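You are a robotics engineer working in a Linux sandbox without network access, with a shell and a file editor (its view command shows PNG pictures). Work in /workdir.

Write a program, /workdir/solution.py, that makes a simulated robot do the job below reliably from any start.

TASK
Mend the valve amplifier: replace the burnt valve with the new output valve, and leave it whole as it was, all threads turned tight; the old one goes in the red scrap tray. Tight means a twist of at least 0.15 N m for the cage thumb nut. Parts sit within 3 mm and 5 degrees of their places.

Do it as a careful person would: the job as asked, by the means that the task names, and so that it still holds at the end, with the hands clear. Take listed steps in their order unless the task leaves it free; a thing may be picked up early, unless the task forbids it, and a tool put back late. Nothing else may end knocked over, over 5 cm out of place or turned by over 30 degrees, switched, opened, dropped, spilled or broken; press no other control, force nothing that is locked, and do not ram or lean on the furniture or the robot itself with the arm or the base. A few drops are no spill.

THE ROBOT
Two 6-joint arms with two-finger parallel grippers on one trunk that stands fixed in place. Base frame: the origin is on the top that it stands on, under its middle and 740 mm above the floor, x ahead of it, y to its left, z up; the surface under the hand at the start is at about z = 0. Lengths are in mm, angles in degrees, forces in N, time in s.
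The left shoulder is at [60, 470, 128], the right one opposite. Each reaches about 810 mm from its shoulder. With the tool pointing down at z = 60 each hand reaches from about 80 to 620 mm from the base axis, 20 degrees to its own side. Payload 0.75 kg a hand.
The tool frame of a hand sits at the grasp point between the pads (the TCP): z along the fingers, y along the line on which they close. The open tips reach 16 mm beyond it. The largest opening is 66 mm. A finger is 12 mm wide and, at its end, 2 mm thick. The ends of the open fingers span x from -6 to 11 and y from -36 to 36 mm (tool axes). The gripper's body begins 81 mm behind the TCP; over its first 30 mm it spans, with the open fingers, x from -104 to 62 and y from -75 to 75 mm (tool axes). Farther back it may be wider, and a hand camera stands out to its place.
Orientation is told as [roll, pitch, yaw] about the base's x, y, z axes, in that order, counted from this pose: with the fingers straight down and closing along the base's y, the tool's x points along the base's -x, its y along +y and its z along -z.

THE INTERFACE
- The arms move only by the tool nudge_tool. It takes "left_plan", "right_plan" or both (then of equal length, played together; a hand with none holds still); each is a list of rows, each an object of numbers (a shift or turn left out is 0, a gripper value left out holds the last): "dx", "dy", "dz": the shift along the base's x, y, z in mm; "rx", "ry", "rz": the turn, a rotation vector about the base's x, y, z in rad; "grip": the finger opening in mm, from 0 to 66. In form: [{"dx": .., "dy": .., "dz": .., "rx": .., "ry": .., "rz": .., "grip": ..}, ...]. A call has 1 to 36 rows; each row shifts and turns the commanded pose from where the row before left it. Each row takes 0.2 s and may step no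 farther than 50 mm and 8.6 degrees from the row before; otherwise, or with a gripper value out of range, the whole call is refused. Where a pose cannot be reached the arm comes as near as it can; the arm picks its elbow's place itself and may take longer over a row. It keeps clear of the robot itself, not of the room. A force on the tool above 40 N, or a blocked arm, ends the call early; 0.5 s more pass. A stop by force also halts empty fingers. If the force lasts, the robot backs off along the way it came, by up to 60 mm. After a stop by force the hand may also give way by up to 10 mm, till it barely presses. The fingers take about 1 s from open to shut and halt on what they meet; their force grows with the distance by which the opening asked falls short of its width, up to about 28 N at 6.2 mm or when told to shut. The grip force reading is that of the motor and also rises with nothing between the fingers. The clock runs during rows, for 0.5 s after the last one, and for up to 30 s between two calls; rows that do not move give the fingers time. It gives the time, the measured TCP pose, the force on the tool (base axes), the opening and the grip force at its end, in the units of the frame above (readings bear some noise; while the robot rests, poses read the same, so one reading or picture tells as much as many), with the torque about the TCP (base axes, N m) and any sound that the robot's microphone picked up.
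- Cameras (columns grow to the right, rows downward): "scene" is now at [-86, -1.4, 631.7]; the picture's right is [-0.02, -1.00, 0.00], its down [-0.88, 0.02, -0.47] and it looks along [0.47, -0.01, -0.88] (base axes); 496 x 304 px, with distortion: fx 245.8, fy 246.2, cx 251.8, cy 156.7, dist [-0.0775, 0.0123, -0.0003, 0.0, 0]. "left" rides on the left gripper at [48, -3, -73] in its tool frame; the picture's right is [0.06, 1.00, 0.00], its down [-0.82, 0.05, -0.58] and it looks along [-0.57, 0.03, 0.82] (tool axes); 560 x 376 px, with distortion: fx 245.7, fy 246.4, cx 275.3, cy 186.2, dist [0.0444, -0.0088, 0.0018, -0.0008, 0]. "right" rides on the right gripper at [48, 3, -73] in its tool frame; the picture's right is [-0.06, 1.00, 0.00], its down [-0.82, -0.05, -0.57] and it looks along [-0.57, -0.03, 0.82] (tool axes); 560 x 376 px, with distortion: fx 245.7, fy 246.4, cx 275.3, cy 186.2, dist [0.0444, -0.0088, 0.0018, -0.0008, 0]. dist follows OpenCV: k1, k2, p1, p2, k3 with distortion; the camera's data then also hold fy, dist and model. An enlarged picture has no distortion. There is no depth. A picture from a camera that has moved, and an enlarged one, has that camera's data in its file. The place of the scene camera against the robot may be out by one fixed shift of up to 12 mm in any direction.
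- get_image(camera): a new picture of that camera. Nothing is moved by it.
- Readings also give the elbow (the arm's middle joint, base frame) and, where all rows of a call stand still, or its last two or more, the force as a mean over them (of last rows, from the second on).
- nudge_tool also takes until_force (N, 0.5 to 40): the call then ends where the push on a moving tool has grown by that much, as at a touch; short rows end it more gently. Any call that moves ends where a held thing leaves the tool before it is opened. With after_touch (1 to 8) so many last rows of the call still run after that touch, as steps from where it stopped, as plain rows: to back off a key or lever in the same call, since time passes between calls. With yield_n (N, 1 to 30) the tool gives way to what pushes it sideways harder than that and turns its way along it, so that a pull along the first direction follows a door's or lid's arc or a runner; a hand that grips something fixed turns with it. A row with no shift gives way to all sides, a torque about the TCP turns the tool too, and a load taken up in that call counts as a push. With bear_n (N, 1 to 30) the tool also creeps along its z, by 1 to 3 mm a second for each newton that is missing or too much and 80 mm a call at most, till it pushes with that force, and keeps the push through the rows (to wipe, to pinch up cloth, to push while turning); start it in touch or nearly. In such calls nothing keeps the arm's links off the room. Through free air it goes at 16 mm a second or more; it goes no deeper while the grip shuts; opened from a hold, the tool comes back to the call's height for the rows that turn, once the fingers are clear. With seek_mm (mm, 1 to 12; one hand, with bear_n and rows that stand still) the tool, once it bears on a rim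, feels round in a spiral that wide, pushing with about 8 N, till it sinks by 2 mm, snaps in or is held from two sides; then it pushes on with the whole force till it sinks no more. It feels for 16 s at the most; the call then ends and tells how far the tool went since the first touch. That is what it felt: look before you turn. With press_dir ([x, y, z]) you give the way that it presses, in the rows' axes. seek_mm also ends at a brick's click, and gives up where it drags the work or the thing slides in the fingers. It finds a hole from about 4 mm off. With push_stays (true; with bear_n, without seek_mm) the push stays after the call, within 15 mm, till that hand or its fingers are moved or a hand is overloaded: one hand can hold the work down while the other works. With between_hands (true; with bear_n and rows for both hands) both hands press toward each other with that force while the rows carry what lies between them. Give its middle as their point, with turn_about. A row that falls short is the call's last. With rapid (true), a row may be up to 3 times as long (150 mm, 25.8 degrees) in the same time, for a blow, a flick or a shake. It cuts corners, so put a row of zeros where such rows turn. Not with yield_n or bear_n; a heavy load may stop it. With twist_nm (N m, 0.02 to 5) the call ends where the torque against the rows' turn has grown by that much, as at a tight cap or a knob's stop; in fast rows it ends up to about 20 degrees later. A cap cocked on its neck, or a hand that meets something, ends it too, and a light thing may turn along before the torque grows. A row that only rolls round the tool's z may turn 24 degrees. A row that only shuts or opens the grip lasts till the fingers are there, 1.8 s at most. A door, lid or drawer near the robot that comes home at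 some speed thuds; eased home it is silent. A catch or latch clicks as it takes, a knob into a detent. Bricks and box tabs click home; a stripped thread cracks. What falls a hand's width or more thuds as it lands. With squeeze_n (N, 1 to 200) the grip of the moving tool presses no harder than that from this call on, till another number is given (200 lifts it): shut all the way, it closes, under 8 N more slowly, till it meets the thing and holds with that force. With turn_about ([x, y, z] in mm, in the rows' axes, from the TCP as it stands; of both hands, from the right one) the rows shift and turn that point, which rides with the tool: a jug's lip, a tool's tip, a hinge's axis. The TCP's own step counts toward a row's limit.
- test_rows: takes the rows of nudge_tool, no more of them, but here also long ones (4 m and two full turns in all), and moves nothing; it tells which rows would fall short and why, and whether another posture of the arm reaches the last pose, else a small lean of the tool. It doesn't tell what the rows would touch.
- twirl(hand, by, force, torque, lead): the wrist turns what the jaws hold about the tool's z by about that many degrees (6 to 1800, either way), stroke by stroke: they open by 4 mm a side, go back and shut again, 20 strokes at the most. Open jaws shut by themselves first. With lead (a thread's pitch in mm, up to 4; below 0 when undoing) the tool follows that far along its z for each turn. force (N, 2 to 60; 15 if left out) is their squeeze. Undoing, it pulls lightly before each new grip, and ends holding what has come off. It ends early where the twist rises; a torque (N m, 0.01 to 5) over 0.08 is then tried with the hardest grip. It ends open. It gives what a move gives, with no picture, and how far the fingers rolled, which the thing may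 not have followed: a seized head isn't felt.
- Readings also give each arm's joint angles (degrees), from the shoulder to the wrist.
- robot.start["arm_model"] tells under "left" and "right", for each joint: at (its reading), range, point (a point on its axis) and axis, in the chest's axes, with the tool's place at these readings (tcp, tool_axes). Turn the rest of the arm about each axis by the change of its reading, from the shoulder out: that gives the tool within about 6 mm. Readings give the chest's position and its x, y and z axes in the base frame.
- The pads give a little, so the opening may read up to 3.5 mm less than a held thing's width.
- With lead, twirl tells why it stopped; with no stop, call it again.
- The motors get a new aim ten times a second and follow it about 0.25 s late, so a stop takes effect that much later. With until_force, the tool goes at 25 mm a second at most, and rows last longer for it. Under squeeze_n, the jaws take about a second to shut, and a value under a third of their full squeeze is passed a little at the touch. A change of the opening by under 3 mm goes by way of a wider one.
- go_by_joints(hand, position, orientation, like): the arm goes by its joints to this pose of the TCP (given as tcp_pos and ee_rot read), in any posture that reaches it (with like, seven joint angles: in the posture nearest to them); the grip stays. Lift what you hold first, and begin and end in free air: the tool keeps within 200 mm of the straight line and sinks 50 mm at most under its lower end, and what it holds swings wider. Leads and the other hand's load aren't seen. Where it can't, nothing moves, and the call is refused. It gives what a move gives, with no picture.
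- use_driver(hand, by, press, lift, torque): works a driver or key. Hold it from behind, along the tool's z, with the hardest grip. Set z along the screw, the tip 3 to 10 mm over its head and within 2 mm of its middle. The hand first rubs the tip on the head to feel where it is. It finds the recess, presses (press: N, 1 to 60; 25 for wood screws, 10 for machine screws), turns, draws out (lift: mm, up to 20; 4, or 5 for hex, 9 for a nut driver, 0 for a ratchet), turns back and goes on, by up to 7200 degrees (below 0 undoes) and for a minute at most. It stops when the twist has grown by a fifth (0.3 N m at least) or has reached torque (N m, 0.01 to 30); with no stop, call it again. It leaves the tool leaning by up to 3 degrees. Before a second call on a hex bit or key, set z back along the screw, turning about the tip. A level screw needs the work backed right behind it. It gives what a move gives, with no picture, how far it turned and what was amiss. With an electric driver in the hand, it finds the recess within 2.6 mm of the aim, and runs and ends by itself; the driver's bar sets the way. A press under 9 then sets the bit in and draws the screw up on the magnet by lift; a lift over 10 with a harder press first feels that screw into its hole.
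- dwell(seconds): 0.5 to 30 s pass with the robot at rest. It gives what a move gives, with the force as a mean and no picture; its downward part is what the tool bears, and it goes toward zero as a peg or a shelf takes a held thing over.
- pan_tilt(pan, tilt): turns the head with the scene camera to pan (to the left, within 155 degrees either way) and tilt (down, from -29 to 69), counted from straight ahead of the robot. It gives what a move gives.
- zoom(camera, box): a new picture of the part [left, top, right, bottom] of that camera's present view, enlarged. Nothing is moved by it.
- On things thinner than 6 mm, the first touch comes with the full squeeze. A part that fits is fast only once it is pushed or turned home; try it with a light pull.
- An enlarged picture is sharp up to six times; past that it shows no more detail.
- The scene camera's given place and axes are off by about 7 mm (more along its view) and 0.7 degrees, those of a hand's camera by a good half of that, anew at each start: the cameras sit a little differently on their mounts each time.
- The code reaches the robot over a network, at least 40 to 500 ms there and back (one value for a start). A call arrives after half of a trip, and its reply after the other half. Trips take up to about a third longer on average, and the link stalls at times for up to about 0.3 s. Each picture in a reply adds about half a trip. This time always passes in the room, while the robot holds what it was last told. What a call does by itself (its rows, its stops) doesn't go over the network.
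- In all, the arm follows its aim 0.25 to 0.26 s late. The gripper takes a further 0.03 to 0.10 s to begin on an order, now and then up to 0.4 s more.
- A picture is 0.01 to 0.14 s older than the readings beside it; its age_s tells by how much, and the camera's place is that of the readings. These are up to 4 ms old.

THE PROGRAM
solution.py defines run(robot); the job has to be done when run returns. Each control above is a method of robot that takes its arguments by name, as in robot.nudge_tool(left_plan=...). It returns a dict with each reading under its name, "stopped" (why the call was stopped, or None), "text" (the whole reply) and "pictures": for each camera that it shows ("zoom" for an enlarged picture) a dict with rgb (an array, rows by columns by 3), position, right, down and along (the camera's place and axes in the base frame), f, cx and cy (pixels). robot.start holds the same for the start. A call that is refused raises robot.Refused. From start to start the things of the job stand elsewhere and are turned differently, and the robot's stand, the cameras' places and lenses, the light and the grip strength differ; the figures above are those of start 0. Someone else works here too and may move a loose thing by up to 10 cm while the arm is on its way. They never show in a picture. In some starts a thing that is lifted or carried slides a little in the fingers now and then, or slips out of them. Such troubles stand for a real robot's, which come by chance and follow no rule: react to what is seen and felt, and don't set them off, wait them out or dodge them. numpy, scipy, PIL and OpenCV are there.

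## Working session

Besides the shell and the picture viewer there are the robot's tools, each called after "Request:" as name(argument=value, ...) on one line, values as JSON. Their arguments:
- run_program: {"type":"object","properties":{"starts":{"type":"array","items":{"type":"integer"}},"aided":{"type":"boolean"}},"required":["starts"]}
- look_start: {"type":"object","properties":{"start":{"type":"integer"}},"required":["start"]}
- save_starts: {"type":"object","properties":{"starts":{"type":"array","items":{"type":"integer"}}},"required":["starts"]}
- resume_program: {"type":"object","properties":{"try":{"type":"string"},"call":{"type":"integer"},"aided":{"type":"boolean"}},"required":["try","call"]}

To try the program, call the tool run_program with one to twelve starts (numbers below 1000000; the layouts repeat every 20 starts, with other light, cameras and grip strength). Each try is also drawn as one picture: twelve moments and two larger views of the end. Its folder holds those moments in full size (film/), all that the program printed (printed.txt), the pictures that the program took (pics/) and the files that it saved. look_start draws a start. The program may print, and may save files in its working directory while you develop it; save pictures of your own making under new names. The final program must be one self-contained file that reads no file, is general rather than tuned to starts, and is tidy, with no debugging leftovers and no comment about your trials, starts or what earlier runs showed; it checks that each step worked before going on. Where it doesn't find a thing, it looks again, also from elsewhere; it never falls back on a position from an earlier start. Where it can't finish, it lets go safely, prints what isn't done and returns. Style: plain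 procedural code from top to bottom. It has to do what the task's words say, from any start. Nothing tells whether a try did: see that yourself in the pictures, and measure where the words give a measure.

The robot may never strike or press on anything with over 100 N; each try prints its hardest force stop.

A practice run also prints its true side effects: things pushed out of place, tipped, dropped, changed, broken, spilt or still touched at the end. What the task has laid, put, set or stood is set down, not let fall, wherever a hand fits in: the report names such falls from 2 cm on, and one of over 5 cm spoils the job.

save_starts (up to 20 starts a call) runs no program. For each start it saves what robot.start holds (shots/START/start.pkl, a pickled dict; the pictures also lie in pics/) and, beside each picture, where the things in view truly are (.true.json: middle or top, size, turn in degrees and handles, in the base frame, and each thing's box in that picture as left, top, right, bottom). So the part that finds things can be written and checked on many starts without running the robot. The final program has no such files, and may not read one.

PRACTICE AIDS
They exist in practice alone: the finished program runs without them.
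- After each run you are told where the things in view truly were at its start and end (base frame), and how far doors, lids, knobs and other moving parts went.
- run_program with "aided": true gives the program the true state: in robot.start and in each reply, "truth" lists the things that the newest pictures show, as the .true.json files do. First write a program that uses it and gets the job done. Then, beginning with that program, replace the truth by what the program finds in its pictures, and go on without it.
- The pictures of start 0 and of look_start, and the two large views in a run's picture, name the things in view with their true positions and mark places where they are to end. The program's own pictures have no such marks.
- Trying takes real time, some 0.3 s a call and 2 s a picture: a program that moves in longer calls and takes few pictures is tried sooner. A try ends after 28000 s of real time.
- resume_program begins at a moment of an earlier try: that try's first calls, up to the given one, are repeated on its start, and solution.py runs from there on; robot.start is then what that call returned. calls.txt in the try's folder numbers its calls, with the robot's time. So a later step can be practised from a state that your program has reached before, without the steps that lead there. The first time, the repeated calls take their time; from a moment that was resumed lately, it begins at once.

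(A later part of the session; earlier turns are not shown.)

```bash
cd /workdir; sed -n 430,830p dev/p5_job.py
```

```text
    for hand in hands:
        go_to_nut(hand)
    while hands and max(S[hand]['nut_height'] for hand in hands) < THREAD - 1:
        strokes(hands, 1, 3)
    for hand in hands:
        H, name = S[hand], hand + ' nut'
        for _ in range(16):
            strokes([hand], 1, 2)
            if H['nut_height'] > THREAD - 0.2 and comes_free(hand):
                break
        else:
            raise Missed(f'the {name} does not come off')
        H['held'], H['hold'] = name, inv(grasp(name, -90 * SIDE[hand]))
        del S['at'][name]
        move(hand, raised(tool(hand), 10))
        park(hand)
        stand_by(hand)


def start_thread(hand):
    """Sets the held nut on its stud and gives it a first turn, till a light pull no longer lifts it."""
    H, name = S[hand], hand + ' nut'
    seat = SEATS[name]
    H['hold'] = H['hold'] @ frame(R=turn(UP * DEG * (yaw_of(over(hand, seat, 0)) + 90 * SIDE[hand] - STROKE / 2)))
    travel(hand, over(hand, seat, 24))
    for k in range(6):
        line_up(hand, aside(seat, k, 1), 15, 0.5)
        dbg(tr('cage thumb nut'))
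        touch_down(hand, over(hand, aside(seat, k, 1), 0), (7, 3))
        q = S[hand]['q']
        turned = q - ROLL * SIDE[hand] * STROKE * DEG
        play({hand: [(aim, None) for aim in aims_for(hand, np.array([q, q, turned, turned]), push=12)]})
        show(hand, 'first turn'); dbg(tr('cage thumb nut'))
        if not comes_free(hand):
            S['at'][name], H['held'], H['nut_height'] = seat, None, THREAD
            return
        move(hand, over(hand, seat, 17))
    park(hand)
    raise Missed(f'the {name} does not take the thread')


def put_nuts_on():
    for hand in SIDE:
        name = hand + ' nut'
        if not mounted(name):
            take(name, [hand], lambda _, G: lean_of(G) < 5)
            start_thread(hand)
            strokes([hand], -1, 4)
            leave_nut(hand)


def is_tight(hand, twists):
    """Whether these twists, counted from that of free turning, show a nut that has stopped and been turned hard."""
    twists = np.array(twists) - np.median(S[hand]['free_twists'] or 0.15)
    return (twists > 0.08).sum() >= 4 and np.sort(twists)[-2:].mean() > 0.18


def tighten_nuts():
    """Both hands turn their nuts down, till they are tight."""
    for hand in SIDE:
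        go_to_nut(hand)
    hands, last = list(SIDE), {hand: [] for hand in SIDE}
    for _ in range(50):
        strokes(hands, -1, 3 if min(S[hand]['nut_height'] for hand in hands) > 0.4 else 1)
        for hand in hands:
            twists = S[hand]['free_twists'] if S[hand]['nut_height'] > 0.4 else last[hand]
            twists.append(S['now'][hand + '_ft_torque'][2])
        hands = [hand for hand in hands if not is_tight(hand, last[hand])]
        if not hands:
            break
    dbg('twists', {h: (S[h]['free_twists'], last[h]) for h in SIDE}, tr('cage thumb nut'))
    for hand in SIDE:
        leave_nut(hand)
    if hands:
        raise Missed('a thumb nut does not come tight')


# ---------------------------------------------------------------- the cage

def at_valves(T):
    return (np.abs(put(T, KINDS['cage']['hull'])[:, :2]) < (60, 100)).all(1).any()


def take_cage(suits):
    """Picks the cage up, and lifts it straight off the valves if it is round them or on them."""
    hand = take('cage', SIDE, suits)
    T = tool(hand) @ S[hand]['hold']
    if at_valves(T):
        move(hand, raised(tool(hand), DECK + 104 - T[2, 3]), 8)
    return hand


def take_cage_off():
    if not holder_of('cage') and not mounted('cage'):
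        survey('cage')
        if not at_valves(S['at']['cage']):
            return
    park(take_cage(lambda hand, G: True))


def press_on(top):
    """Presses on that point with the fingertips."""
    for lean, hand in itertools.product((0, 10, 20), nearer_first(frame(top))):
        T = upright(top, -90 * SIDE[hand]) @ frame(R=turn((0, -lean * DEG, 0))) @ frame(-FINGERTIPS)
        if fits_at(hand, [raised(T, 12), raised(T, 30)], 3):
            stand_by(OTHER[hand])
            travel(hand, raised(T, 30), 3)
            if not take_bearing(hand, look(hand)):
                raise Missed('the amplifier is not where it was')
            settle(hand, raised(T, 10), 1)
            touch_down(hand, T, (3, -2))
            move(hand, T, 3, push=5)
            show(hand, 'pressing home')
            relax(hand, -4)
            return move(hand, raised(T, 30), push=0)


def press_valves_home():
    """A valve pops out of its socket and snaps into it. While a snap is owing, presses on one valve after the other."""
    for y in (VALVE_Y, -VALVE_Y, 0) * 3:
        owing = S['valves_out']
        for again in range(3):
            if S['valves_out'] > (owing if again else 0):
                press_on((0, y, 143))
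    dbg('pressed', S['valves_out'], tr('output valve'), tr('rectifier valve'))
    S['valves_out'] = 0


def put_cage_back():
    def suits(hand, G):
        return fits_at(hand, [seat @ G, raised(seat @ G, 104)], 66, ['cage'])

    seat = SEATS['cage']
    if mounted('cage'):
        return
    if S['valves_out'] > 0:
        take_cage_off()
        press_valves_home()
    hand = take_cage(suits)
    travel(hand, over(hand, seat, 104))
    line_up(hand, seat, 100, 2)
    move(hand, over(hand, seat, 16), 7)
    for k in range(10):
        line_up(hand, aside(seat, k, 0.8), 15, 0.6)
        if touch_down(hand, over(hand, aside(seat, k, 0.8), 0), (8, 3, -3)) < 3:
            check_hold(hand, look(hand))
            dbg(put(tool(hand) @ S[hand]['hold'], KINDS['cage']['tips']), tr('valve cage'))
            if S['valves_out'] > 0:
                raise Missed('the cage has loosened a valve')
            if put(tool(hand) @ S[hand]['hold'], KINDS['cage']['tips'])[:, 2].max() < DECK + 4:
                return let_go(hand, seat)
        move(hand, over(hand, seat, 15), 3, push=0)
    raise Missed('the cage does not go over its studs')


# ---------------------------------------------------------------- the valves

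def way_into_tray(hand, G):
    """For a valve gripped by G: the tool's poses when its tip meets the tray's floor and when it lies; or None."""
    tray = S['at']['tray']
    across = G[:3, 1] * [1, 1, 0] / np.hypot(G[0, 1], G[1, 1])
    own = np.array([across, np.cross(UP, across), UP])
    ways, grip = [], put(G, KINDS['valve']['pad'])[2] * UP
    for lean, end, side, shift in itertools.product(range(90, 20, -10), (1, -1), (1, -1), (0, -12)):
        R, flat = (tray[:3, :3] @ turn((-end * a * DEG, 0, 0)) @ np.diag([side, side, 1]) @ own for a in (lean, 90))
        first = frame(put(tray, (shift, -end * 40, 4)) - (KINDS['valve']['hull'] @ R[2]).min() * UP, R)
        slide = (flat - R) @ grip * [1, 1, 0] + (20 - put(first, grip)[2]) * UP
        swing = np.linalg.norm(between(tool(hand), first @ G)[3:]) / DEG * bool(S[hand]['held'])
        cost = 90 - lean + 1.2 * max(0, lean_of(first @ G) - 25) + swing / 15
        ways.append((cost, first @ G, frame(slide) @ first @ G))
    for _, first, last in sorted(ways, key=lambda way: way[0]):
        if lean_of(first) < 60 and fits_at(hand, [last, first, raised(first, 45)], 36, ['burnt valve']):
            return first, last
    return None


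def lay_in_tray(hand):
    """Lowers the valve on its tip and lets it swing down between the fingers, till it lies."""
    for _ in range(3):
        way = way_into_tray(hand, inv(S[hand]['hold']))
        if way is None:
            park(hand)
            raise Missed('there is no way into the tray')
        travel(hand, raised(way[0], 45))
        view, tray = look(hand), S['at']['tray']
        take_bearing(hand, view)
        check_hold(hand, view)
        if not sight(hand, view, 'tray', 12) and not search(scene_view(), 'tray'):
            park(hand)
            raise Missed('the tray is not where it was')
        if np.linalg.norm(between(tray, S['at']['tray'])[:2]) < 6:
            break
        map_table(scene_view())
    first, last = way_into_tray(hand, inv(S[hand]['hold'])) or way
    if np.linalg.norm(between(tool(hand), first)[3:]) > 15 * DEG:
        travel(hand, raised(first, 45))
    move(hand, raised(first, 4))
    set_grip(hand, 0, squeeze_n=9)
    for k in np.linspace(0, 1, 5):
        move(hand, shifted(first, between(first, last) * [*[np.sin(k * np.pi / 2)] * 2, k, 0, 0, 0]), 4, push=1)
        show(hand, 'laying')
    let_go(hand, resting('valve', put(tool(hand), KINDS['valve']['pad']) * [1, 1, 0], 90, yaw_of(S['at']['tray']) + 90))
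    set_grip(hand, 42, squeeze_n=200)


def is_scrapped():
    name = 'burnt valve'
    if mounted(name) or holder_of(name):
        return False
    survey('tray', name)
    return in_tray(put(S['at'][name], middle_of(name)))


def scrap_burnt_valve():
    def suits(hand, G):
        return (not mounted(name) or abs(G[0, 1]) > 0.9) and way_into_tray(hand, G) is not None

    name = 'burnt valve'
    if not is_scrapped():
        hand = take(name, ['right', 'left'], suits)
        if np.linalg.norm((tool(hand) @ S[hand]['hold'])[:2, 3]) < 10:
            move(hand, over(hand, SEATS[name], 32), 5)
        lay_in_tray(hand)
        dbg(tr('burnt valve'))
        if not is_scrapped():
            raise Missed('the burnt valve is not in the tray')


def turn_to_stripe(name):
    """Finds which way the white stripe of a standing valve faces, from one side after the other. Tells if it did."""
    view = scene_view()
    T = find_stripe(enlarged(view, put(S['at'][name], 40 * UP), 65), S['at'][name])
    eye = put(inv(S['at'][name]), view['T'][:3, 3])
    for side in np.degrees(np.arctan2(eye[1], eye[0])) + np.array([120, -120, 180, 60, -60, 0]):
        if T is not None:
            break
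        for pitch, hand in itertools.product((0, -15, 15, -30), SIDE):
            spy = S['at'][name] @ backed(grasp(name, side + 180, pitch), 50) @ frame((22, 0, 0))
            if fits_at(hand, [spy], 66, margin=12):
                stand_by(OTHER[hand])
                travel(hand, spy, 66)
                view = look(hand)
                take_bearing(hand, view)
                if not sight(hand, view, name, 18):
                    raise Missed(f'the {name} is not where it was')
                close = enlarged(placed(view, tool(hand)), put(S['at'][name], 25 * UP), 30, hand)
                T = find_stripe(close, S['at'][name])
                break
    if T is not None:
        S['at'][name] = T
        dbg('valve', pose_str(T), tr('output valve'))
    return T is not None


def check_stripe(hand):
    """Measures how the held valve has turned about its axis, if the hand's camera sees its stripe."""
    hold = S[hand]['hold']
    T = find_stripe(enlarged(look(hand), put(hold, 25 * UP), 30, hand), hold)
    dbg('in hand', T is not None and between(hold, T)[3:] / DEG)
    if T is not None and np.linalg.norm(between(hold, T)[3:]) < 35 * DEG:
        S[hand]['hold'] = T


def fit_new_valve():
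    def suits(hand, G):
        return fits_at(hand, [seat @ G, raised(seat @ G, 40), backed(seat @ G, 42)], 42, [name])

    name, seat = 'new valve', SEATS['new valve']
    if mounted(name):
        return
    hand = take(name, nearer_first(S['at'].get(name, seat)), suits)
    travel(hand, over(hand, seat, 30))
    for k in range(8):
        aim = aside(seat, k, 0.5) @ frame(R=turn(UP * (0, 0, 4, -4, 0, 8, -8, 0)[k] * DEG))
        check_hold(hand, look(hand))
        check_stripe(hand)
        line_up(hand, aim, 19, 0.5)
        dbg(tr('output valve'))
        out_before = S['valves_out']
        if touch_down(hand, over(hand, aim, 0), (11, 6, 2)) < 10:
            for push in (6, 12, 16):
                move(hand, over(hand, seat, 0), 3, push=push)
                show(hand, 'press')
            check_hold(hand, look(hand))
            above = (tool(hand) @ S[hand]['hold'])[2, 3] - seat[2, 3]
            dbg('above', above, S['valves_out'], tr('output valve'))
            if above < (4 if S['valves_out'] < out_before else 1.5):
                return let_go(hand, seat)
        move(hand, raised(tool(hand), 8), 3, push=-6)
        move(hand, over(hand, seat, 22), 4)
    park(hand)
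    raise Missed('the new valve does not go into its socket')


# ---------------------------------------------------------------- the job

def get_ready():
    """Finds the amplifier and the loose things, and learns where the hands and their cameras truly are."""
    for hand, s in SIDE.items():
        q = posture(hand, inv(S['amp']) @ upright((270, 340 * s, 290), -60 * s))
        call('go_by_joints', hand=hand, position=[270, 340 * s, 290], orientation=[0, 0, -60 * s],
             like=np.insert(q / DEG, 2, 0).tolist())
        S[hand]['aim'] = q
        set_grip(hand, 66)
    find_amp()
    survey('tray', 'new valve')
    for hand, s in SIDE.items():
        for x, y, z in ((20, 150, 250), (-20, 190, 270), (10, 120, 280), (-50, 150, 250)):
            known = calibrate_camera(hand)
            move(hand, upright((x, y * s, z), -90 * s), 25)
            if known and take_bearing(hand, look(hand), wide=True):
                break
        else:
            raise Missed(f'the {hand} hand does not find its bearings')


def draw_back():
    """Takes the empty hands away from whatever they are at."""
    for hand in SIDE:
        if not S[hand]['held'] and S[hand]['aim'] is not None:
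            relax(hand)
            if S['now'][hand + '_grip_force'] > 5:
                set_grip(hand, min(max(gap(hand) + 7, 29), 66))
            if clearance(hand, S[hand]['q'], gap(hand))[0] < 20:
                for T in (backed(tool(hand), 35), raised(tool(hand), 35), backed(tool(hand), 20)):
                    if posture(hand, T, FULL_RANGE) is not None:
                        move(hand, T)
                        break
    for hand in SIDE:
        if S[hand]['aim'] is not None and S['clutter'] is not None:
            stand_by(hand)


def regroup():
    """After a mishap: finds the amplifier anew, and takes what has fallen on to it to the table."""
    draw_back()
    if S['clutter'] is not None and not any(S[hand]['held'] for hand in SIDE):
        find_amp()
        fallen = list(S['lost'])
        survey(*fallen)
        for name in fallen:
            if name.endswith('nut') and S['at'][name][2, 3] > DECK / 2:
                rearrange(name)


def look_over():
    """Sees that the cage and its nuts are in their places, and the burnt valve in the tray."""
    scrap_burnt_valve()
    find_amp()


def give_up():
    for hand in SIDE:
        if S[hand]['held'] == 'cage':
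            take_cage_off()
        elif S[hand]['held']:
            park(hand)
    draw_back()


STEPS = ((get_ready, 'finding the parts'),
         (undo_nuts, 'undoing the thumb nuts'),
         (take_cage_off, 'taking the cage off'),
         (scrap_burnt_valve, 'laying the burnt valve in the tray'),
         (fit_new_valve, 'fitting the new valve'),
         (put_cage_back, 'putting the cage back'),
         (put_nuts_on, 'putting the thumb nuts on'),
         (tighten_nuts, 'tightening the thumb nuts'),
         (look_over, 'the last check'))


def attempt(what, *actions):
    """Does the actions in turn, and tells whether all went well."""
    try:
        for action in actions:
            action()
    except Exception as trouble:
        print(f'{what}: {trouble}')
        dbg('TROUBLE', what, trouble, '' if isinstance(trouble, Missed) else __import__('traceback').format_exc())
        return False
    return True


def do_steps(steps):
    """Does each step, after a mishap up to six times more. If one cannot be done, lets go and tells what is left."""
    for k, (step, what) in enumerate(steps):
        dbg('STEP', what, S['now']['time'])
        if not attempt(what, step) and not any(attempt(what, regroup, step) for _ in range(6)):
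            for _ in range(3):
                if attempt('letting go', give_up):
                    break
            print('Not done: ' + ', '.join(what for _, what in steps[k:]) + '.')
            return
    print('The amplifier is mended.')
```

```bash
cd /workdir; ls runs | tail -15; cat dev/off.py | head -70; cat dev/dbg.py; cat dev/g3.py; cat dev/h6.py
```

```text
037_start409
037_start413
037_start415
037_start417
037_start418
038_start400
038_start402
038_start403
038_start404
038_start407
038_start408
038_start409
038_start413
038_start415
038_start417
# offline helpers
import pickle,json,glob,sys,time
for f in sorted(glob.glob('/workdir/dev/p[0-9]_*.py')): exec(open(f).read())
np.set_printoptions(precision=2,suppress=True,linewidth=220)
def dbg(*a): print(*[f'{x:.2f}' if isinstance(x,(float,np.floating)) else x for x in a])
def dbg_fit(tag,views,shape,f): dbg(tag,'score',f['score'],'n',f['count'],'x',f['x'][:3],f['x'][3:]/DEG)
def loadv(f):
    f=f[:-4] if f.endswith('.png') else f
    p=json.load(open(f+'.json')); p['rgb']=cv2.imread(f+'.png')[:,:,::-1].copy(); return make_view(p)
def overlay(view,T,shape,s=1):
    o=cv2.resize(np.ascontiguousarray(view['rgb'][:,:,::-1]),None,fx=s,fy=s,interpolation=cv2.INTER_CUBIC)
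    if shape:
        E=shape(put(inv(T),view['T'][:3,3])); uv=project(view,put(T,E[:,:3]))
        for u in uv[in_sight(view,uv)]:
            x,y=((u+.5)*s).astype(int); o[max(y-1,0):y+1,max(x-1,0):x+1]=(0,255,0)
    return o
def tile(ims,cols,out='/tmp/m.png'):
    h=max(i.shape[0] for i in ims); w=max(i.shape[1] for i in ims); rows=-(-len(ims)//cols)
    o=np.zeros((rows*h,cols*w,3),np.uint8)
    for k,i in enumerate(ims): o[k//cols*h:k//cols*h+i.shape[0],k%cols*w:k%cols*w+i.shape[1]]=i if i.ndim==3 else i[...,None]
    cv2.imwrite(out,o)
def dbg_map(m): pass
def show(*a): pass

def state(run,n):
    import zlib
    b=pickle.load(open(f'/workdir/runs/{run}/states.pkl','rb'))[n]
    S.clear(); S.update(pickle.loads(zlib.decompress(b) if b[0]==0x78 else b))
    fix_clutter()
    S.setdefault('valves_out',0); S.setdefault('misses',[])
    for h in SIDE: S[h].setdefault('nut_height',0.); S[h].setdefault('free_twists',[])
def pose_str(T):
    R=T[:3,:3]@FINGERS_DOWN if T[2,2]<0 else T[:3,:3]
    y=yaw_of(T); tilt=Rot.from_matrix(R@turn(-UP*y*DEG)).as_rotvec()/DEG
    return f'{T[:3,3]} tilt {tilt[:2]} yaw {y:.1f}'
def tr(n): return ''
_C={}
def logs(run):
    if run not in _C:
        if len(_C)>1: _C.pop(next(iter(_C)))
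        _C[run]=(pickle.load(open(f'/workdir/runs/{run}/log.pkl','rb')),pickle.load(open(f'/workdir/runs/{run}/states.pkl','rb')))
    return _C[run]
def state(run,n):
    import zlib
    b=logs(run)[1][n]
    S.clear(); S.update(pickle.loads(zlib.decompress(b) if b[0]==0x78 else b))
    fix_clutter()
    S.setdefault('valves_out',0); S.setdefault('misses',[])
    for h in SIDE: S[h].setdefault('nut_height',0.); S[h].setdefault('free_twists',[])
class Replay:
    class Refused(Exception): pass
    def __init__(s,r): s.r=r
    def get_image(s,**k): return s.r
def hand_view(run,n):
    """state before call n, and look() of that call"""
    name,a,r=logs(run)[0][n-1]; state(run,n-1); S['robot']=Replay(r); return a['camera'],look(a['camera'])
def lines(run,pat):
    import re
    return [(int(l[1:l.index(']')]),l.strip()) for l in open(f'/workdir/runs/{run}/dbg.txt') if l[0]=='[' and re.search(pat,l)]
def zoom_view(run,n):
    """the zoom of call n, placed in the amp frame with the state after it"""
    name,a,r=logs(run)[0][n-1]; state(run,n); v=make_view(r['pictures']['zoom']); c=a['camera']
    if c=='scene': return placed(v,S['scene_fix'])
    return dict(v,T=tool(c)@S[c]['mount'])
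def true_at(run,n,name):
    L=logs(run)[0]
    for _,_,r in L[:n][::-1]:
        t=[x for x in r.get('truth',[]) if x['name']==name and 'centre' in x]
        if t: break
    for _,_,r in L[:n][::-1]:

# ---- development helpers
import pickle, os
np.set_printoptions(precision=2,suppress=True,linewidth=220)
POSES={}; LOG=[]; OUT=[]; NCALL=[0]
def dbg(*a):
    OUT.append(f'[{NCALL[0]}] '+' '.join(f'{x:.2f}' if isinstance(x,(float,np.floating)) else str(x) for x in a))
    open('dbg.txt','a').write(OUT[-1]+'\n')
def overlay(view,T,shape,s=1):
    o=cv2.resize(np.ascontiguousarray(view['rgb'][:,:,::-1]),None,fx=s,fy=s,interpolation=cv2.INTER_CUBIC)
    hid=cv2.resize(view['hidden'].astype(np.uint8),None,fx=s,fy=s,interpolation=cv2.INTER_NEAREST)
    o[cv2.morphologyEx(hid,cv2.MORPH_GRADIENT,np.ones((2,2)))>0]=(255,0,255)
    if shape:
        E=shape(put(inv(T),view['T'][:3,3])); uv=project(view,put(T,E[:,:3]))
        for u in uv[in_sight(view,uv)]:
            x,y=((u+.5)*s).astype(int); o[max(y-1,0):y+1,max(x-1,0):x+1]=(0,255,0)
    return o
def dbg_fit(tag,views,shape,f):
    dbg(tag,'score',f['score'],'n',f['count'],'x',f['x'][:3],f['x'][3:]/DEG)
    for i,v in enumerate(views): cv2.imwrite(f"f{NCALL[0]:04d}_{'_'.join(tag.split(' at ')[0].split())}{i}.jpg",overlay(v,f['T'],shape))
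def extra(r):
    return ' / '.join(l for l in r['text'].split('\n') if not l.startswith(('left_','right_','chest','head pan','time:','taken')) and 'joints allow' not in l and 'stops so far' not in l and 'f, cx and cy' not in l)
_call=call
def call(name,**a):
    keep_state(); r=_call(name,**a); NCALL[0]+=1
    LOG.append((name,a,r))
    if r['pictures']: POSES[NCALL[0]]={h:tool(h) for h in SIDE}
    e=extra(r)
    if e or r['stopped']: dbg('   >>',name,e,'| STOPPED',r['stopped'])
    return r
def pose_str(T):
    R=T[:3,:3]@FINGERS_DOWN if T[2,2]<0 else T[:3,:3]
    y=yaw_of(T); tilt=Rot.from_matrix(R@turn(-UP*y*DEG)).as_rotvec()/DEG
    return f'{T[:3,3]} tilt {tilt[:2]} yaw {y:.1f}'
def show(h,tag=''):
    r=S['now']; dbg(tag,h,'t',r['time'],pose_str(tool(h)),'F',r[h+'_force'],'T',r[h+'_ft_torque'],'gap',gap(h),'gf',r[h+'_grip_force'],'q6',r[h+'_joint angles'][6])
def truth(name):
    for n,a,r in LOG[::-1]+[(0,0,S['robot'].start)]:
        t=[x for x in r.get('truth',[]) if x['name']==name and 'centre' in x]
        if t: return t
STATES={}
def keep_state():
    import zlib
    d={k:(v if k!='now' else {a:b for a,b in v.items() if a not in('pictures','truth')}) for k,v in S.items() if k!='robot'}
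    if d['clutter'] is not None: d['clutter']=np.clip(d['clutter'],0,255).astype(np.uint8)
    STATES[NCALL[0]]=zlib.compress(pickle.dumps(d),1)
def restore(robot,n,blob):
    import base64
    import zlib; blob=base64.b64decode(blob)
    S.clear(); S.update(pickle.loads(zlib.decompress(blob) if blob[0]==0x78 else blob)); fix_clutter(); S['robot']=robot; NCALL[0]=n
    S.setdefault('valves_out',0); S.setdefault('misses',[])
    for h in SIDE: S[h].setdefault('nut_height',0.); S[h].setdefault('free_twists',[])
def dump():
    keep_state(); pickle.dump(STATES,open('states.pkl','wb'))
    pickle.dump(LOG,open('log.pkl','wb')); pickle.dump(POSES,open('poses.pkl','wb'))
def tr(name): 
    t=truth(name) or []
    c=truth('amplifier chassis') or [x for x in S['robot'].start.get('truth',[]) if x['name']=='amplifier chassis']
    c=np.array(c[0]['centre'])*[1,1,0]-[41,0,0] if c else 0
    return [((np.array(x['centre'])-c).tolist(),x['yaw'],x['tilt']) for x in t]
def dbg_map(m): cv2.imwrite(f'map{NCALL[0]:04d}.jpg',np.clip(m[::-1,::-1]*3+60*(m[::-1,::-1]>0),0,255).astype(np.uint8))
RESUME=None
def devrun(robot,body):
    if RESUME: restore(robot,*RESUME)
    else: begin(robot)
    try: body()
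    except Missed as e: dbg('MISSED',e); print('MISSED',e)
    finally: dump()

def fix_clutter():
    c=S['clutter']
    if c is None: return
    c=np.array(c)*1.
    if c.ndim==2:
        c=np.vstack([c,np.zeros((15,c.shape[1]))]); t=np.maximum(np.maximum(190-TABLE[...,0],np.abs(TABLE[...,1])-280),0); c=np.array([c,t])
    S['clutter']=c
# practice only: lets go of the cage at random on its way, to try the recovery
_follow=follow
RNG=np.random.default_rng(); ARMED=[0]
def follow(hand,Q,opening=None,push=None):
    if S[hand]['held']=='cage' and ARMED[0] and len(Q)>7 and push is None:
        P=(true_chain(hand,Q)[2]@S[hand]['hold'])[:,:3,3]
        ks=[k for k in range(2,len(Q)) if 15<abs(P[k,1])<290 and P[k,2]>100]
        if ks:
            ARMED[0]=0; y=RNG.uniform(15,290); k=min(ks,key=lambda k:abs(abs(P[k,1])-y))
            _follow(hand,Q[:k+1],opening,push)
            dbg('DROP',pose_str(tool(hand)@S[hand]['hold']))
            call('nudge_tool',**{hand+'_plan':[dict(grip=66)]})
            set_grip(hand,0)
            raise Missed('dropped, and held again')
    return _follow(hand,Q,opening,push)
def arm(): ARMED[0]=1
def off():
    take_cage_off()
    if tilt_of(S['at']['cage'])>5 or S['at']['cage'][2,3]>8: park(take_cage(lambda h,G: True))
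def body():
    do_steps(STEPS[:2]+((arm,'arm'),(off,'off'),(arm,'arm'),(put_cage_back,'back'))*2)
def body():
    regroup()
    tip_up_cage()
    survey('cage'); dbg(tr('valve cage'))
```

```bash
cd /workdir; grep -nE "right cage|tipping|touched|sight cage|TROUBLE|DROP|drag|survey" runs/038_start400/dbg.txt | cut -c1-260 | awk 'NR>8' | head -70
```

```text
126:[136] survey {'tray': '[  92.1  -275.56   -0.26] tilt [ 0.14 -0.07] yaw 0.1', 'new valve': '[-117.94 -232.78   -0.21] tilt [-0.21 -0.09] yaw -0.0', 'right nut': '[ -25.12 -187.7     0.02] tilt [0.02 0.03] yaw -0.0'} unseen ['left nut', 'cage']
150:[160] survey {'tray': '[  92.09 -275.54   -0.31] tilt [ 0.16 -0.06] yaw 0.0', 'new valve': '[-118.08 -232.66   -0.05] tilt [-0.2  -0.08] yaw -0.0', 'right nut': '[ -25.09 -187.66    0.04] tilt [0.03 0.04] yaw -0.0'} unseen ['left nut', 'cage']
173:[183] survey {'tray': '[  92.06 -275.55   -0.27] tilt [ 0.15 -0.05] yaw 0.0', 'new valve': '[-118.09 -232.65   -0.04] tilt [-0.21 -0.08] yaw -0.0', 'right nut': '[ -25.09 -187.6     0.02] tilt [0.02 0.02] yaw -0.0'} unseen ['left nut', 'cage']
174:[183] right cage [-104.6   104.03   59.46] tilt [86.98 -1.2 ] yaw 100.2 93.36 None [([-112.0, 151.0, 56.0], 10.0, 93)]
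175:[183] drag left [-212.96   86.14   27.58] tilt [ -0.08 -20.96] yaw -171.1 [-30.  60.   0.   0.   0.   0.]
178:[185] sight cage score 0.52 n 53 x [-0.8   0.5  -0.18] [-0.47 -0.06  0.03]
181:[189] dragged left t 638.90 [-214.77   85.92   29.13] tilt [ -0.19 -20.94] yaw -170.9 F [-0.1, 1.0, -6.4] T [-0.24, 0.15, -0.01] gap 2.20 gf 32.90 q6 -52.90
182:[190] dragged left t 640.90 [-221.38  102.51   30.07] tilt [ -0.1  -20.88] yaw -170.6 F [0.8, -4.1, -4.0] T [-0.17, 0.18, -0.16] gap 2.20 gf 32.90 q6 -50.80
183:[191] dragged left t 642.80 [-228.82  115.71   30.81] tilt [ -0.12 -20.92] yaw -170.7 F [-0.7, -6.0, -4.2] T [-0.18, 0.16, -0.17] gap 2.20 gf 33.30 q6 -48.90
184:[192] dragged left t 644.80 [-236.42  130.99   31.28] tilt [ -0.12 -20.65] yaw -170.7 F [-1.3, -7.7, -1.9] T [0.05, 0.06, -0.05] gap 2.10 gf 32.90 q6 -47.20
185:[193] dragged left t 646.90 [-244.15  145.33   31.43] tilt [ -0.29 -20.69] yaw -171.1 F [-1.1, -7.1, -2.0] T [0.03, 0.19, -0.19] gap 2.10 gf 32.30 q6 -45.30
186:[194] dragged left t 649.10 [-245.38  144.59   36.8 ] tilt [-0.37 -0.51] yaw -170.4 F [-1.3, -5.8, -1.2] T [0.15, -0.24, -0.12] gap 2.20 gf 32.80 q6 -71.40
221:[231] survey {'tray': '[  92.08 -275.54   -0.29] tilt [ 0.15 -0.04] yaw 0.0', 'new valve': '[-118.08 -232.66   -0.04] tilt [-0.21 -0.08] yaw -0.0', 'left nut': '[-23.7  213.84  -0.02] tilt [0.01 0.01] yaw -0.0', 'right nut': '[ -25.09 -187.59    0.03] tilt
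222:[231] right cage [-127.73  169.6    24.45] tilt [-88.09 -13.78] yaw 98.9 89.16 left [([-139.0, 210.0, 27.0], 9.0, 90)]
225:[233] sight cage score 0.65 n 79 x [-4.42 -6.3   2.98] [-0.59  0.11  0.41]
228:[237] touched left 0 [-0.11  0.4  -3.52  0.13  0.02 -0.03] [2.0, -5.9, 13.4]
229:[238] tipping left t 842.30 [-130.88  157.48   69.65] tilt [34.34  5.86] yaw -80.7 F [-0.2, 7.6, 9.4] T [0.01, 0.1, -0.06] gap 40.20 gf 0.00 q6 -5.10
230:[239] tipping left t 843.60 [-130.32  154.89   69.66] tilt [34.14  5.84] yaw -80.7 F [0.1, 8.0, 6.6] T [0.1, 0.1, -0.09] gap 40.20 gf 0.00 q6 -5.10
231:[240] tipping left t 844.80 [-129.86  152.5    69.78] tilt [33.94  5.82] yaw -80.7 F [1.0, 6.7, 9.2] T [0.25, 0.11, -0.05] gap 40.20 gf 0.10 q6 -5.10
232:[241] tipping left t 846.00 [-129.59  149.4    69.41] tilt [33.54  5.77] yaw -80.7 F [0.3, 6.0, 9.4] T [0.21, 0.07, -0.05] gap 40.20 gf 0.10 q6 -5.10
233:[242] tipping left t 847.30 [-128.9   145.     68.64] tilt [32.95  5.71] yaw -80.7 F [0.7, 4.7, 8.8] T [0.18, 0.03, -0.06] gap 40.20 gf 0.00 q6 -5.10
234:[243] tipping left t 848.50 [-128.    140.2    67.28] tilt [32.15  5.62] yaw -80.6 F [1.8, 4.1, 8.0] T [0.16, 0.01, -0.02] gap 40.20 gf 0.10 q6 -5.10
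235:[244] tipping left t 849.90 [-127.19  135.2    65.33] tilt [31.35  5.53] yaw -80.6 F [0.2, 3.5, 5.5] T [0.17, -0.02, -0.08] gap 40.20 gf 0.10 q6 -5.10
236:[245] tipping left t 851.10 [-126.28  130.09   63.67] tilt [30.55  5.49] yaw -80.5 F [0.7, 3.8, 6.7] T [0.21, -0.06, -0.08] gap 40.20 gf 0.40 q6 -5.10
237:[246] tipping left t 852.40 [-125.78  124.99   61.52] tilt [29.77  5.35] yaw -80.5 F [-0.2, 4.1, 7.1] T [0.21, -0.09, -0.05] gap 39.90 gf 0.00 q6 -5.00
238:[247] tipping left t 853.60 [-125.07  119.78   58.77] tilt [28.87  5.3 ] yaw -80.4 F [-0.7, 3.1, 5.4] T [0.19, -0.11, -0.03] gap 39.80 gf 0.00 q6 -4.90
239:[248] tipping left t 854.90 [-124.89  115.53   54.53] tilt [28.24  5.44] yaw -80.3 F [-0.8, 5.9, 3.8] T [0.11, -0.04, 0.01] gap 39.80 gf 0.00 q6 -4.90
240:[249] tipping left t 856.10 [-125.34  112.45   48.69] tilt [27.8   5.72] yaw -80.1 F [-1.5, 5.9, 0.4] T [0.1, -0.06, 0.03] gap 39.80 gf 0.10 q6 -4.90
241:[250] tipping left t 857.40 [-125.71  110.19   43.13] tilt [27.39  5.83] yaw -80.0 F [-0.8, 6.5, 1.1] T [0.1, 0.0, -0.01] gap 39.80 gf 0.10 q6 -4.90
242:[251] tipping left t 858.60 [-125.65  106.94   37.07] tilt [26.88  5.87] yaw -80.0 F [-1.4, 5.2, 1.0] T [0.11, -0.04, -0.01] gap 39.80 gf 0.10 q6 -4.90
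243:[252] tipping left t 859.90 [-125.91  104.47   30.71] tilt [26.55  6.04] yaw -79.8 F [-3.1, 7.2, 0.1] T [0.08, -0.05, -0.01] gap 39.80 gf 0.00 q6 -4.90
244:[253] tipping left t 861.10 [-125.83  101.33   25.65] tilt [25.85  6.06] yaw -79.7 F [-0.9, 2.9, 2.6] T [0.1, -0.05, 0.07] gap 39.80 gf 0.10 q6 -4.90
278:[288] survey {'tray': '[  92.09 -275.54   -0.28] tilt [ 0.15 -0.05] yaw 0.0', 'new valve': '[-118.08 -232.65   -0.04] tilt [-0.2  -0.08] yaw -0.0', 'left nut': '[-23.66 213.79  -0.04] tilt [-0.01  0.01] yaw 0.0', 'right nut': '[ -25.09 -187.59    0.02] til
279:[288] right cage [-126.83  163.99   24.58] tilt [-87.93 -15.2 ] yaw 99.9 89.23 right [([-139.0, 204.0, 27.0], 10.0, 90)]
282:[290] sight cage score 0.58 n 152 x [-6.67 -6.62  2.57] [0.1  0.77 0.49]
285:[294] touched right 0 [-0.53 -1.93 -3.68 -0.74  0.18  0.19] [1.2, 10.3, 6.3]
286:[295] tipping right t 1053.10 [-132.13  159.55   73.44] tilt [35.88  6.81] yaw 100.5 F [1.9, 14.7, 7.8] T [-0.05, 0.19, -0.01] gap 40.00 gf 0.00 q6 -26.40
287:[296] tipping right t 1054.30 [-131.49  156.1    73.69] tilt [35.63  6.55] yaw 100.6 F [2.0, 14.0, 8.4] T [-0.06, 0.29, -0.11] gap 40.00 gf 0.20 q6 -26.70
288:[297] tipping right t 1055.60 [-131.1   152.85   73.81] tilt [35.31  6.23] yaw 100.8 F [0.9, 13.0, 7.7] T [-0.06, 0.3, -0.13] gap 40.00 gf 0.00 q6 -27.00
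289:[298] tipping right t 1056.80 [-130.59  149.51   73.64] tilt [34.96  6.01] yaw 101.0 F [0.7, 12.4, 7.8] T [-0.05, 0.29, -0.1] gap 40.00 gf 0.10 q6 -27.30
290:[299] tipping right t 1058.10 [-130.    147.04   73.48] tilt [34.73  5.71] yaw 101.0 F [0.6, 11.1, 7.1] T [0.08, 0.29, -0.12] gap 40.00 gf 0.50 q6 -27.40
291:[300] tipping right t 1059.30 [-129.82  144.39   73.02] tilt [34.37  5.56] yaw 101.2 F [0.9, 8.1, 6.5] T [0.12, 0.27, -0.11] gap 40.00 gf 0.70 q6 -27.70
292:[301] tipping right t 1060.60 [-129.03  141.84   72.35] tilt [34.02  5.34] yaw 101.3 F [1.8, 9.0, 7.5] T [0.03, 0.29, -0.09] gap 40.00 gf 0.60 q6 -27.70
293:[302] tipping right t 1061.80 [-128.58  138.99   71.76] tilt [33.58  5.11] yaw 101.6 F [0.7, 8.6, 8.1] T [0.07, 0.29, -0.04] gap 40.00 gf 0.60 q6 -27.90
294:[303] tipping right t 1063.10 [-128.02  136.35   70.67] tilt [33.14  4.87] yaw 101.7 F [0.9, 7.1, 8.3] T [0.04, 0.29, -0.08] gap 40.30 gf 0.70 q6 -27.90
295:[304] tipping right t 1064.30 [-127.69  133.3    69.37] tilt [32.62  4.56] yaw 101.8 F [0.5, 4.9, 7.3] T [0.17, 0.33, -0.05] gap 40.00 gf 0.50 q6 -28.00
296:[305] tipping right t 1065.60 [-127.29  129.19   66.55] tilt [31.93  4.47] yaw 102.1 F [0.7, 2.6, 6.0] T [0.1, 0.19, -0.08] gap 39.80 gf 0.10 q6 -28.30
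297:[306] tipping right t 1066.80 [-127.09  126.94   65.44] tilt [31.42  4.16] yaw 102.2 F [1.5, 6.5, 7.2] T [0.15, 0.31, -0.01] gap 39.80 gf 0.30 q6 -28.30
298:[307] tipping right t 1068.10 [-126.33  124.21   63.94] tilt [30.83  4.1 ] yaw 102.5 F [1.5, 6.4, 6.4] T [0.15, 0.24, -0.07] gap 40.10 gf 0.00 q6 -28.60
299:[308] tipping right t 1069.30 [-126.13  118.37   57.29] tilt [29.34  4.05] yaw 103.1 F [-0.5, 1.9, 2.6] T [-0.06, 0.1, -0.07] gap 40.00 gf 0.10 q6 -29.00
300:[309] tipping right t 1070.60 [-125.55  112.63   47.43] tilt [27.98  3.87] yaw 103.7 F [0.1, 3.0, 2.3] T [-0.07, 0.06, -0.04] gap 40.00 gf 0.10 q6 -29.30
301:[310] tipping right t 1071.80 [-124.72  107.55   39.89] tilt [26.74  3.6 ] yaw 104.2 F [0.3, 0.8, 1.4] T [0.11, 0.09, -0.08] gap 40.00 gf 0.10 q6 -29.70
302:[311] tipping right t 1073.10 [-124.    101.96   31.83] tilt [25.44  3.23] yaw 104.8 F [-0.6, -2.4, 2.4] T [0.11, 0.0, -0.02] gap 40.00 gf 0.10 q6 -30.00
337:[347] survey {'tray': '[  92.07 -275.54   -0.3 ] tilt [ 0.14 -0.05] yaw 0.0', 'new valve': '[-118.09 -232.65   -0.04] tilt [-0.21 -0.08] yaw -0.0', 'left nut': '[-23.62 213.75  -0.01] tilt [-0.01  0.01] yaw 0.0', 'right nut': '[ -25.1  -187.6     0.02] til
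338:[347] right cage [-126.72  162.36   25.12] tilt [-87.8  -15.95] yaw 100.3 89.23 right [([-139.0, 203.0, 27.0], 11.0, 90)]
341:[349] sight cage score 0.59 n 152 x [-7.58 -6.15  1.24] [-0.1   0.98  0.91]
344:[354] touched right 0 [ 1.46 -0.85 -4.36 -0.37  0.07 -0.31] [0.1, 3.9, 3.2]
345:[355] tipping right t 1270.70 [-134.47  159.56   72.8 ] tilt [35.26  7.83] yaw 102.0 F [0.7, 13.5, 5.6] T [0.21, 0.1, -0.12] gap 39.90 gf 0.00 q6 -28.00
346:[356] tipping right t 1271.90 [-134.34  157.5    73.16] tilt [35.1   7.71] yaw 102.3 F [1.3, 13.1, 8.3] T [-0.04, 0.27, -0.13] gap 39.90 gf 0.00 q6 -28.40
347:[357] tipping right t 1273.20 [-134.02  155.33   73.63] tilt [34.95  7.54] yaw 102.5 F [2.6, 13.4, 8.0] T [-0.07, 0.35, -0.13] gap 39.90 gf 0.10 q6 -28.80
348:[358] tipping right t 1274.40 [-133.47  152.29   73.48] tilt [34.69  7.38] yaw 102.8 F [1.3, 11.4, 7.8] T [-0.04, 0.28, -0.11] gap 39.90 gf 0.00 q6 -29.40
349:[359] tipping right t 1275.60 [-132.93  148.95   73.62] tilt [34.46  7.12] yaw 102.9 F [1.6, 12.0, 7.1] T [-0.1, 0.28, -0.11] gap 39.90 gf 0.00 q6 -29.70
350:[360] tipping right t 1276.90 [-132.08  145.21   73.05] tilt [34.12  6.92] yaw 103.3 F [1.4, 10.5, 9.1] T [-0.08, 0.3, -0.09] gap 40.00 gf 0.10 q6 -30.20
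351:[361] tipping right t 1278.10 [-131.49  141.19   72.25] tilt [33.58  6.69] yaw 103.6 F [0.6, 9.1, 8.5] T [-0.04, 0.28, -0.09] gap 40.00 gf 0.00 q6 -30.70
352:[362] tipping right t 1279.40 [-130.84  137.46   70.99] tilt [33.24  6.48] yaw 103.9 F [1.3, 8.3, 7.9] T [-0.02, 0.29, -0.09] gap 40.10 gf 0.70 q6 -31.20
353:[363] tipping right t 1280.60 [-129.96  132.56   69.25] tilt [32.52  6.23] yaw 104.4 F [1.1, 7.7, 9.4] T [-0.09, 0.11, -0.14] gap 40.10 gf 0.20 q6 -31.70
354:[364] tipping right t 1281.90 [-128.96  129.42   67.27] tilt [32.13  5.89] yaw 104.7 F [1.4, 6.8, 7.5] T [0.08, 0.25, -0.03] gap 40.10 gf 0.00 q6 -32.10
355:[365] tipping right t 1283.10 [-127.77  125.69   65.26] tilt [31.63  5.53] yaw 104.8 F [1.4, 8.3, 9.4] T [-0.02, 0.35, -0.05] gap 40.10 gf 0.00 q6 -32.40
356:[366] tipping right t 1284.30 [-126.1   121.28   61.51] tilt [30.86  5.11] yaw 105.3 F [0.1, 3.6, 6.7] T [0.15, 0.07, -0.12] gap 40.10 gf 0.10 q6 -32.80
357:[367] tipping right t 1285.60 [-123.21  114.18   51.01] tilt [29.2   4.89] yaw 105.9 F [0.9, 2.5, 1.8] T [-0.02, 0.03, 0.02] gap 40.10 gf 0.10 q6 -33.50
```

```bash
cd /workdir; for s in 402 407 408 413 417 404 415 409; do echo == $s; grep -E "right cage|DROP" runs/038_start$s/dbg.txt | cut -c1-200 | head -7; done
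```

```text
== 402
[109] DROP [ 56.22 146.21 161.59] tilt [-0.45  0.13] yaw 0.2
[173] right cage [-296.83 -558.12  132.18] tilt [47.26 -2.39] yaw 159.7 132.71 None [([-53.0, 164.0, 78.0], -76.0, 109)]
[211] right cage [-296.15 -557.85  132.57] tilt [47.26 -1.95] yaw 161.8 132.72 None [([-53.0, 164.0, 78.0], -76.0, 109)]
[249] right cage [-295.42 -557.65  132.95] tilt [47.26 -1.45] yaw 161.5 132.73 None [([-53.0, 164.0, 78.0], -76.0, 109)]
[287] right cage [-296.16 -557.92  132.49] tilt [47.26 -2.06] yaw 161.8 132.72 None [([-53.0, 164.0, 78.0], -76.0, 110)]
[325] right cage [-295.94 -557.81  132.7 ] tilt [47.26 -1.86] yaw 161.9 132.72 None [([-52.0, 164.0, 78.0], -76.0, 110)]
[363] right cage [-295.54 -557.72  133.06] tilt [47.24 -1.44] yaw 161.5 132.76 None [([-52.0, 164.0, 78.0], -76.0, 110)]
== 407
[96] DROP [ 64.15 176.5  169.56] tilt [-0.21 -0.1 ] yaw -0.1
[386] right cage [ -45.45 -448.38   83.72] tilt [43.08 -3.23] yaw -49.8 43.16 None [([-123.0, 217.0, 27.0], -113.0, 90)]
[453] right cage [-121.63 -165.96  112.82] tilt [24.64 67.96] yaw 163.0 107.72 None [([-123.0, 217.0, 27.0], -113.0, 90)]
== 408
[101] DROP [ 63.39 245.41 141.22] tilt [ 0.07 -0.08] yaw -0.3
[144] right cage [-102.78 -461.69   84.36] tilt [45.26  4.13] yaw -130.8 45.39 None [([-67.0, 237.0, 48.0], -91.0, 180)]
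[170] right cage [-102.81 -461.78   84.31] tilt [45.25  4.17] yaw -130.9 45.38 None [([-67.0, 237.0, 48.0], -91.0, 180)]
[196] right cage [-103.16 -461.87   84.23] tilt [45.24  4.19] yaw -130.8 45.38 None [([-67.0, 237.0, 48.0], -91.0, 180)]
[222] right cage [-101.44 -461.07   85.04] tilt [45.24  4.19] yaw -131.6 45.38 None [([-67.0, 237.0, 48.0], -91.0, 180)]
[248] right cage [-102.67 -461.66   84.42] tilt [45.25  4.15] yaw -130.9 45.39 None [([-67.0, 237.0, 48.0], -91.0, 180)]
[301] right cage [-102.33 -461.42   84.61] tilt [45.24  4.18] yaw -131.0 45.38 None [([-67.0, 237.0, 48.0], -91.0, 180)]
== 413
[111] DROP [ 80.6  219.96 166.56] tilt [-0.08  0.32] yaw -0.2
[162] right cage [ 66.51 191.13  67.06] tilt [ 2.15 85.85] yaw 165.7 94.55 None [([21.0, 201.0, 62.0], -105.0, 96)]
[184] right cage [ 65.01 305.28  37.71] tilt [ 19.59 -87.7 ] yaw -163.6 89.81 left [([19.0, 291.0, 38.0], -74.0, 90)]
[217] right cage [ 57.41 304.89  27.05] tilt [ 30.22 -84.61] yaw -160.5 89.84 left [([13.0, 288.0, 27.0], -71.0, 90)]
[305] DROP [ 32.8   50.11 165.73] tilt [-0.06  0.13] yaw 0.0
[517] right cage [35.74 49.57 76.68] tilt [-12.99  43.29] yaw 18.4 45.20 None [([51.0, 55.0, 140.0], -78.0, 68)]
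[571] right cage [ 67.3  124.85 101.17] tilt [-38.96 -71.39] yaw 160.5 81.18 None [([25.0, 75.0, 140.0], -92.0, 42)]
== 417
[103] DROP [ 31.84 101.05 173.28] tilt [0.34 0.84] yaw 0.1
[162] right cage [-95.45 108.53  61.93] tilt [85.33  3.37] yaw 103.8 94.94 None [([-105.0, 155.0, 58.0], 14.0, 95)]
[205] right cage [-152.32  142.21   24.69] tilt [87.   22.29] yaw 104.1 90.19 right [([-162.0, 184.0, 27.0], 13.0, 90)]
[247] right cage [-32.3  -93.37 100.84] tilt [ 19.9  -88.06] yaw 2.8 90.09 None [([-168.0, 188.0, 27.0], 19.0, 90)]
[319] right cage [-154.37  149.88   25.44] tilt [-84.81 -27.95] yaw 108.0 89.30 right [([-168.0, 188.0, 27.0], 19.0, 90)]
[373] right cage [-152.7   138.23   23.82] tilt [-85.09 -27.92] yaw 108.2 89.55 right [([-165.0, 180.0, 27.0], 18.0, 90)]
[448] DROP [ 33.83 116.   175.12] tilt [-0.19 -0.04] yaw 0.1
== 404
[110] DROP [ 52.36 171.2  176.15] tilt [0.02 0.06] yaw -0.0
[137] right cage [-163.26  190.05   87.99] tilt [-22.17 -33.64] yaw -34.0 139.71 None [([-137.0, 171.0, 54.0], -124.0, 140)]
[160] right cage [-163.26  190.06   87.95] tilt [-22.16 -33.65] yaw -34.0 139.71 None [([-137.0, 171.0, 54.0], -124.0, 140)]
[183] right cage [-163.3   190.04   88.12] tilt [-22.16 -33.61] yaw -34.0 139.74 None [([-137.0, 171.0, 54.0], -124.0, 140)]
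[206] right cage [-163.3   189.97   88.06] tilt [-22.14 -33.63] yaw -34.0 139.74 None [([-137.0, 171.0, 54.0], -124.0, 140)]
[229] right cage [-163.27  190.2    87.81] tilt [-22.18 -33.65] yaw -34.0 139.70 None [([-137.0, 171.0, 54.0], -124.0, 140)]
[252] right cage [-163.25  190.14   87.84] tilt [-22.17 -33.62] yaw -34.0 139.73 None [([-137.0, 171.0, 54.0], -124.0, 140)]
== 415
[96] DROP [121.19 195.88 154.13] tilt [-0.02  0.26] yaw 0.3
[140] right cage [135.52 198.28  25.48] tilt [-3.51 89.05] yaw 2.6 89.12 None [([182.0, 199.0, 27.0], -88.0, 90)]
[178] right cage [135.5  198.24  25.52] tilt [-3.51 89.03] yaw 2.6 89.10 None [([182.0, 199.0, 27.0], -88.0, 90)]
[216] right cage [135.18 198.02  26.09] tilt [-3.48 89.08] yaw 2.6 89.14 None [([182.0, 199.0, 27.0], -88.0, 90)]
[254] right cage [135.55 198.25  25.49] tilt [-3.54 89.05] yaw 2.7 89.12 None [([182.0, 199.0, 27.0], -88.0, 90)]
[292] right cage [-250.29 -556.61  133.9 ] tilt [47.64 -1.83] yaw 161.7 132.35 None [([182.0, 199.0, 27.0], -88.0, 90)]
[330] right cage [134.77 197.98  26.69] tilt [-3.36 89.08] yaw 2.5 89.15 None [([182.0, 199.0, 27.0], -88.0, 90)]
== 409
[102] DROP [107.56 189.68 177.66] tilt [-0.19 -0.24] yaw -0.1
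[193] DROP [101.67 153.82 173.98] tilt [0.15 0.2 ] yaw 1.3
[220] right cage [148.6  171.08  82.01] tilt [ -0.51 -51.51] yaw -0.5 128.49 None [([186.0, 170.0, 51.0], -91.0, 127)]
[240] right cage [169.45 353.    27.71] tilt [ 1.14 89.41] yaw -0.4 89.42 left [([217.0, 350.0, 27.0], -91.0, 90)]
[272] right cage [167.41 353.27  28.03] tilt [ 2.19 89.51] yaw -1.1 89.53 left [([215.0, 350.0, 27.0], -91.0, 90)]
[301] right cage [165.54 353.59  27.95] tilt [ 3.27 89.42] yaw -1.8 89.48 None [([213.0, 350.0, 27.0], -92.0, 90)]
[321] right cage [165.06 355.48  27.33] tilt [ 3.15 89.35] yaw -1.7 89.41 None [([213.0, 352.0, 27.0], -92.0, 90)]
```

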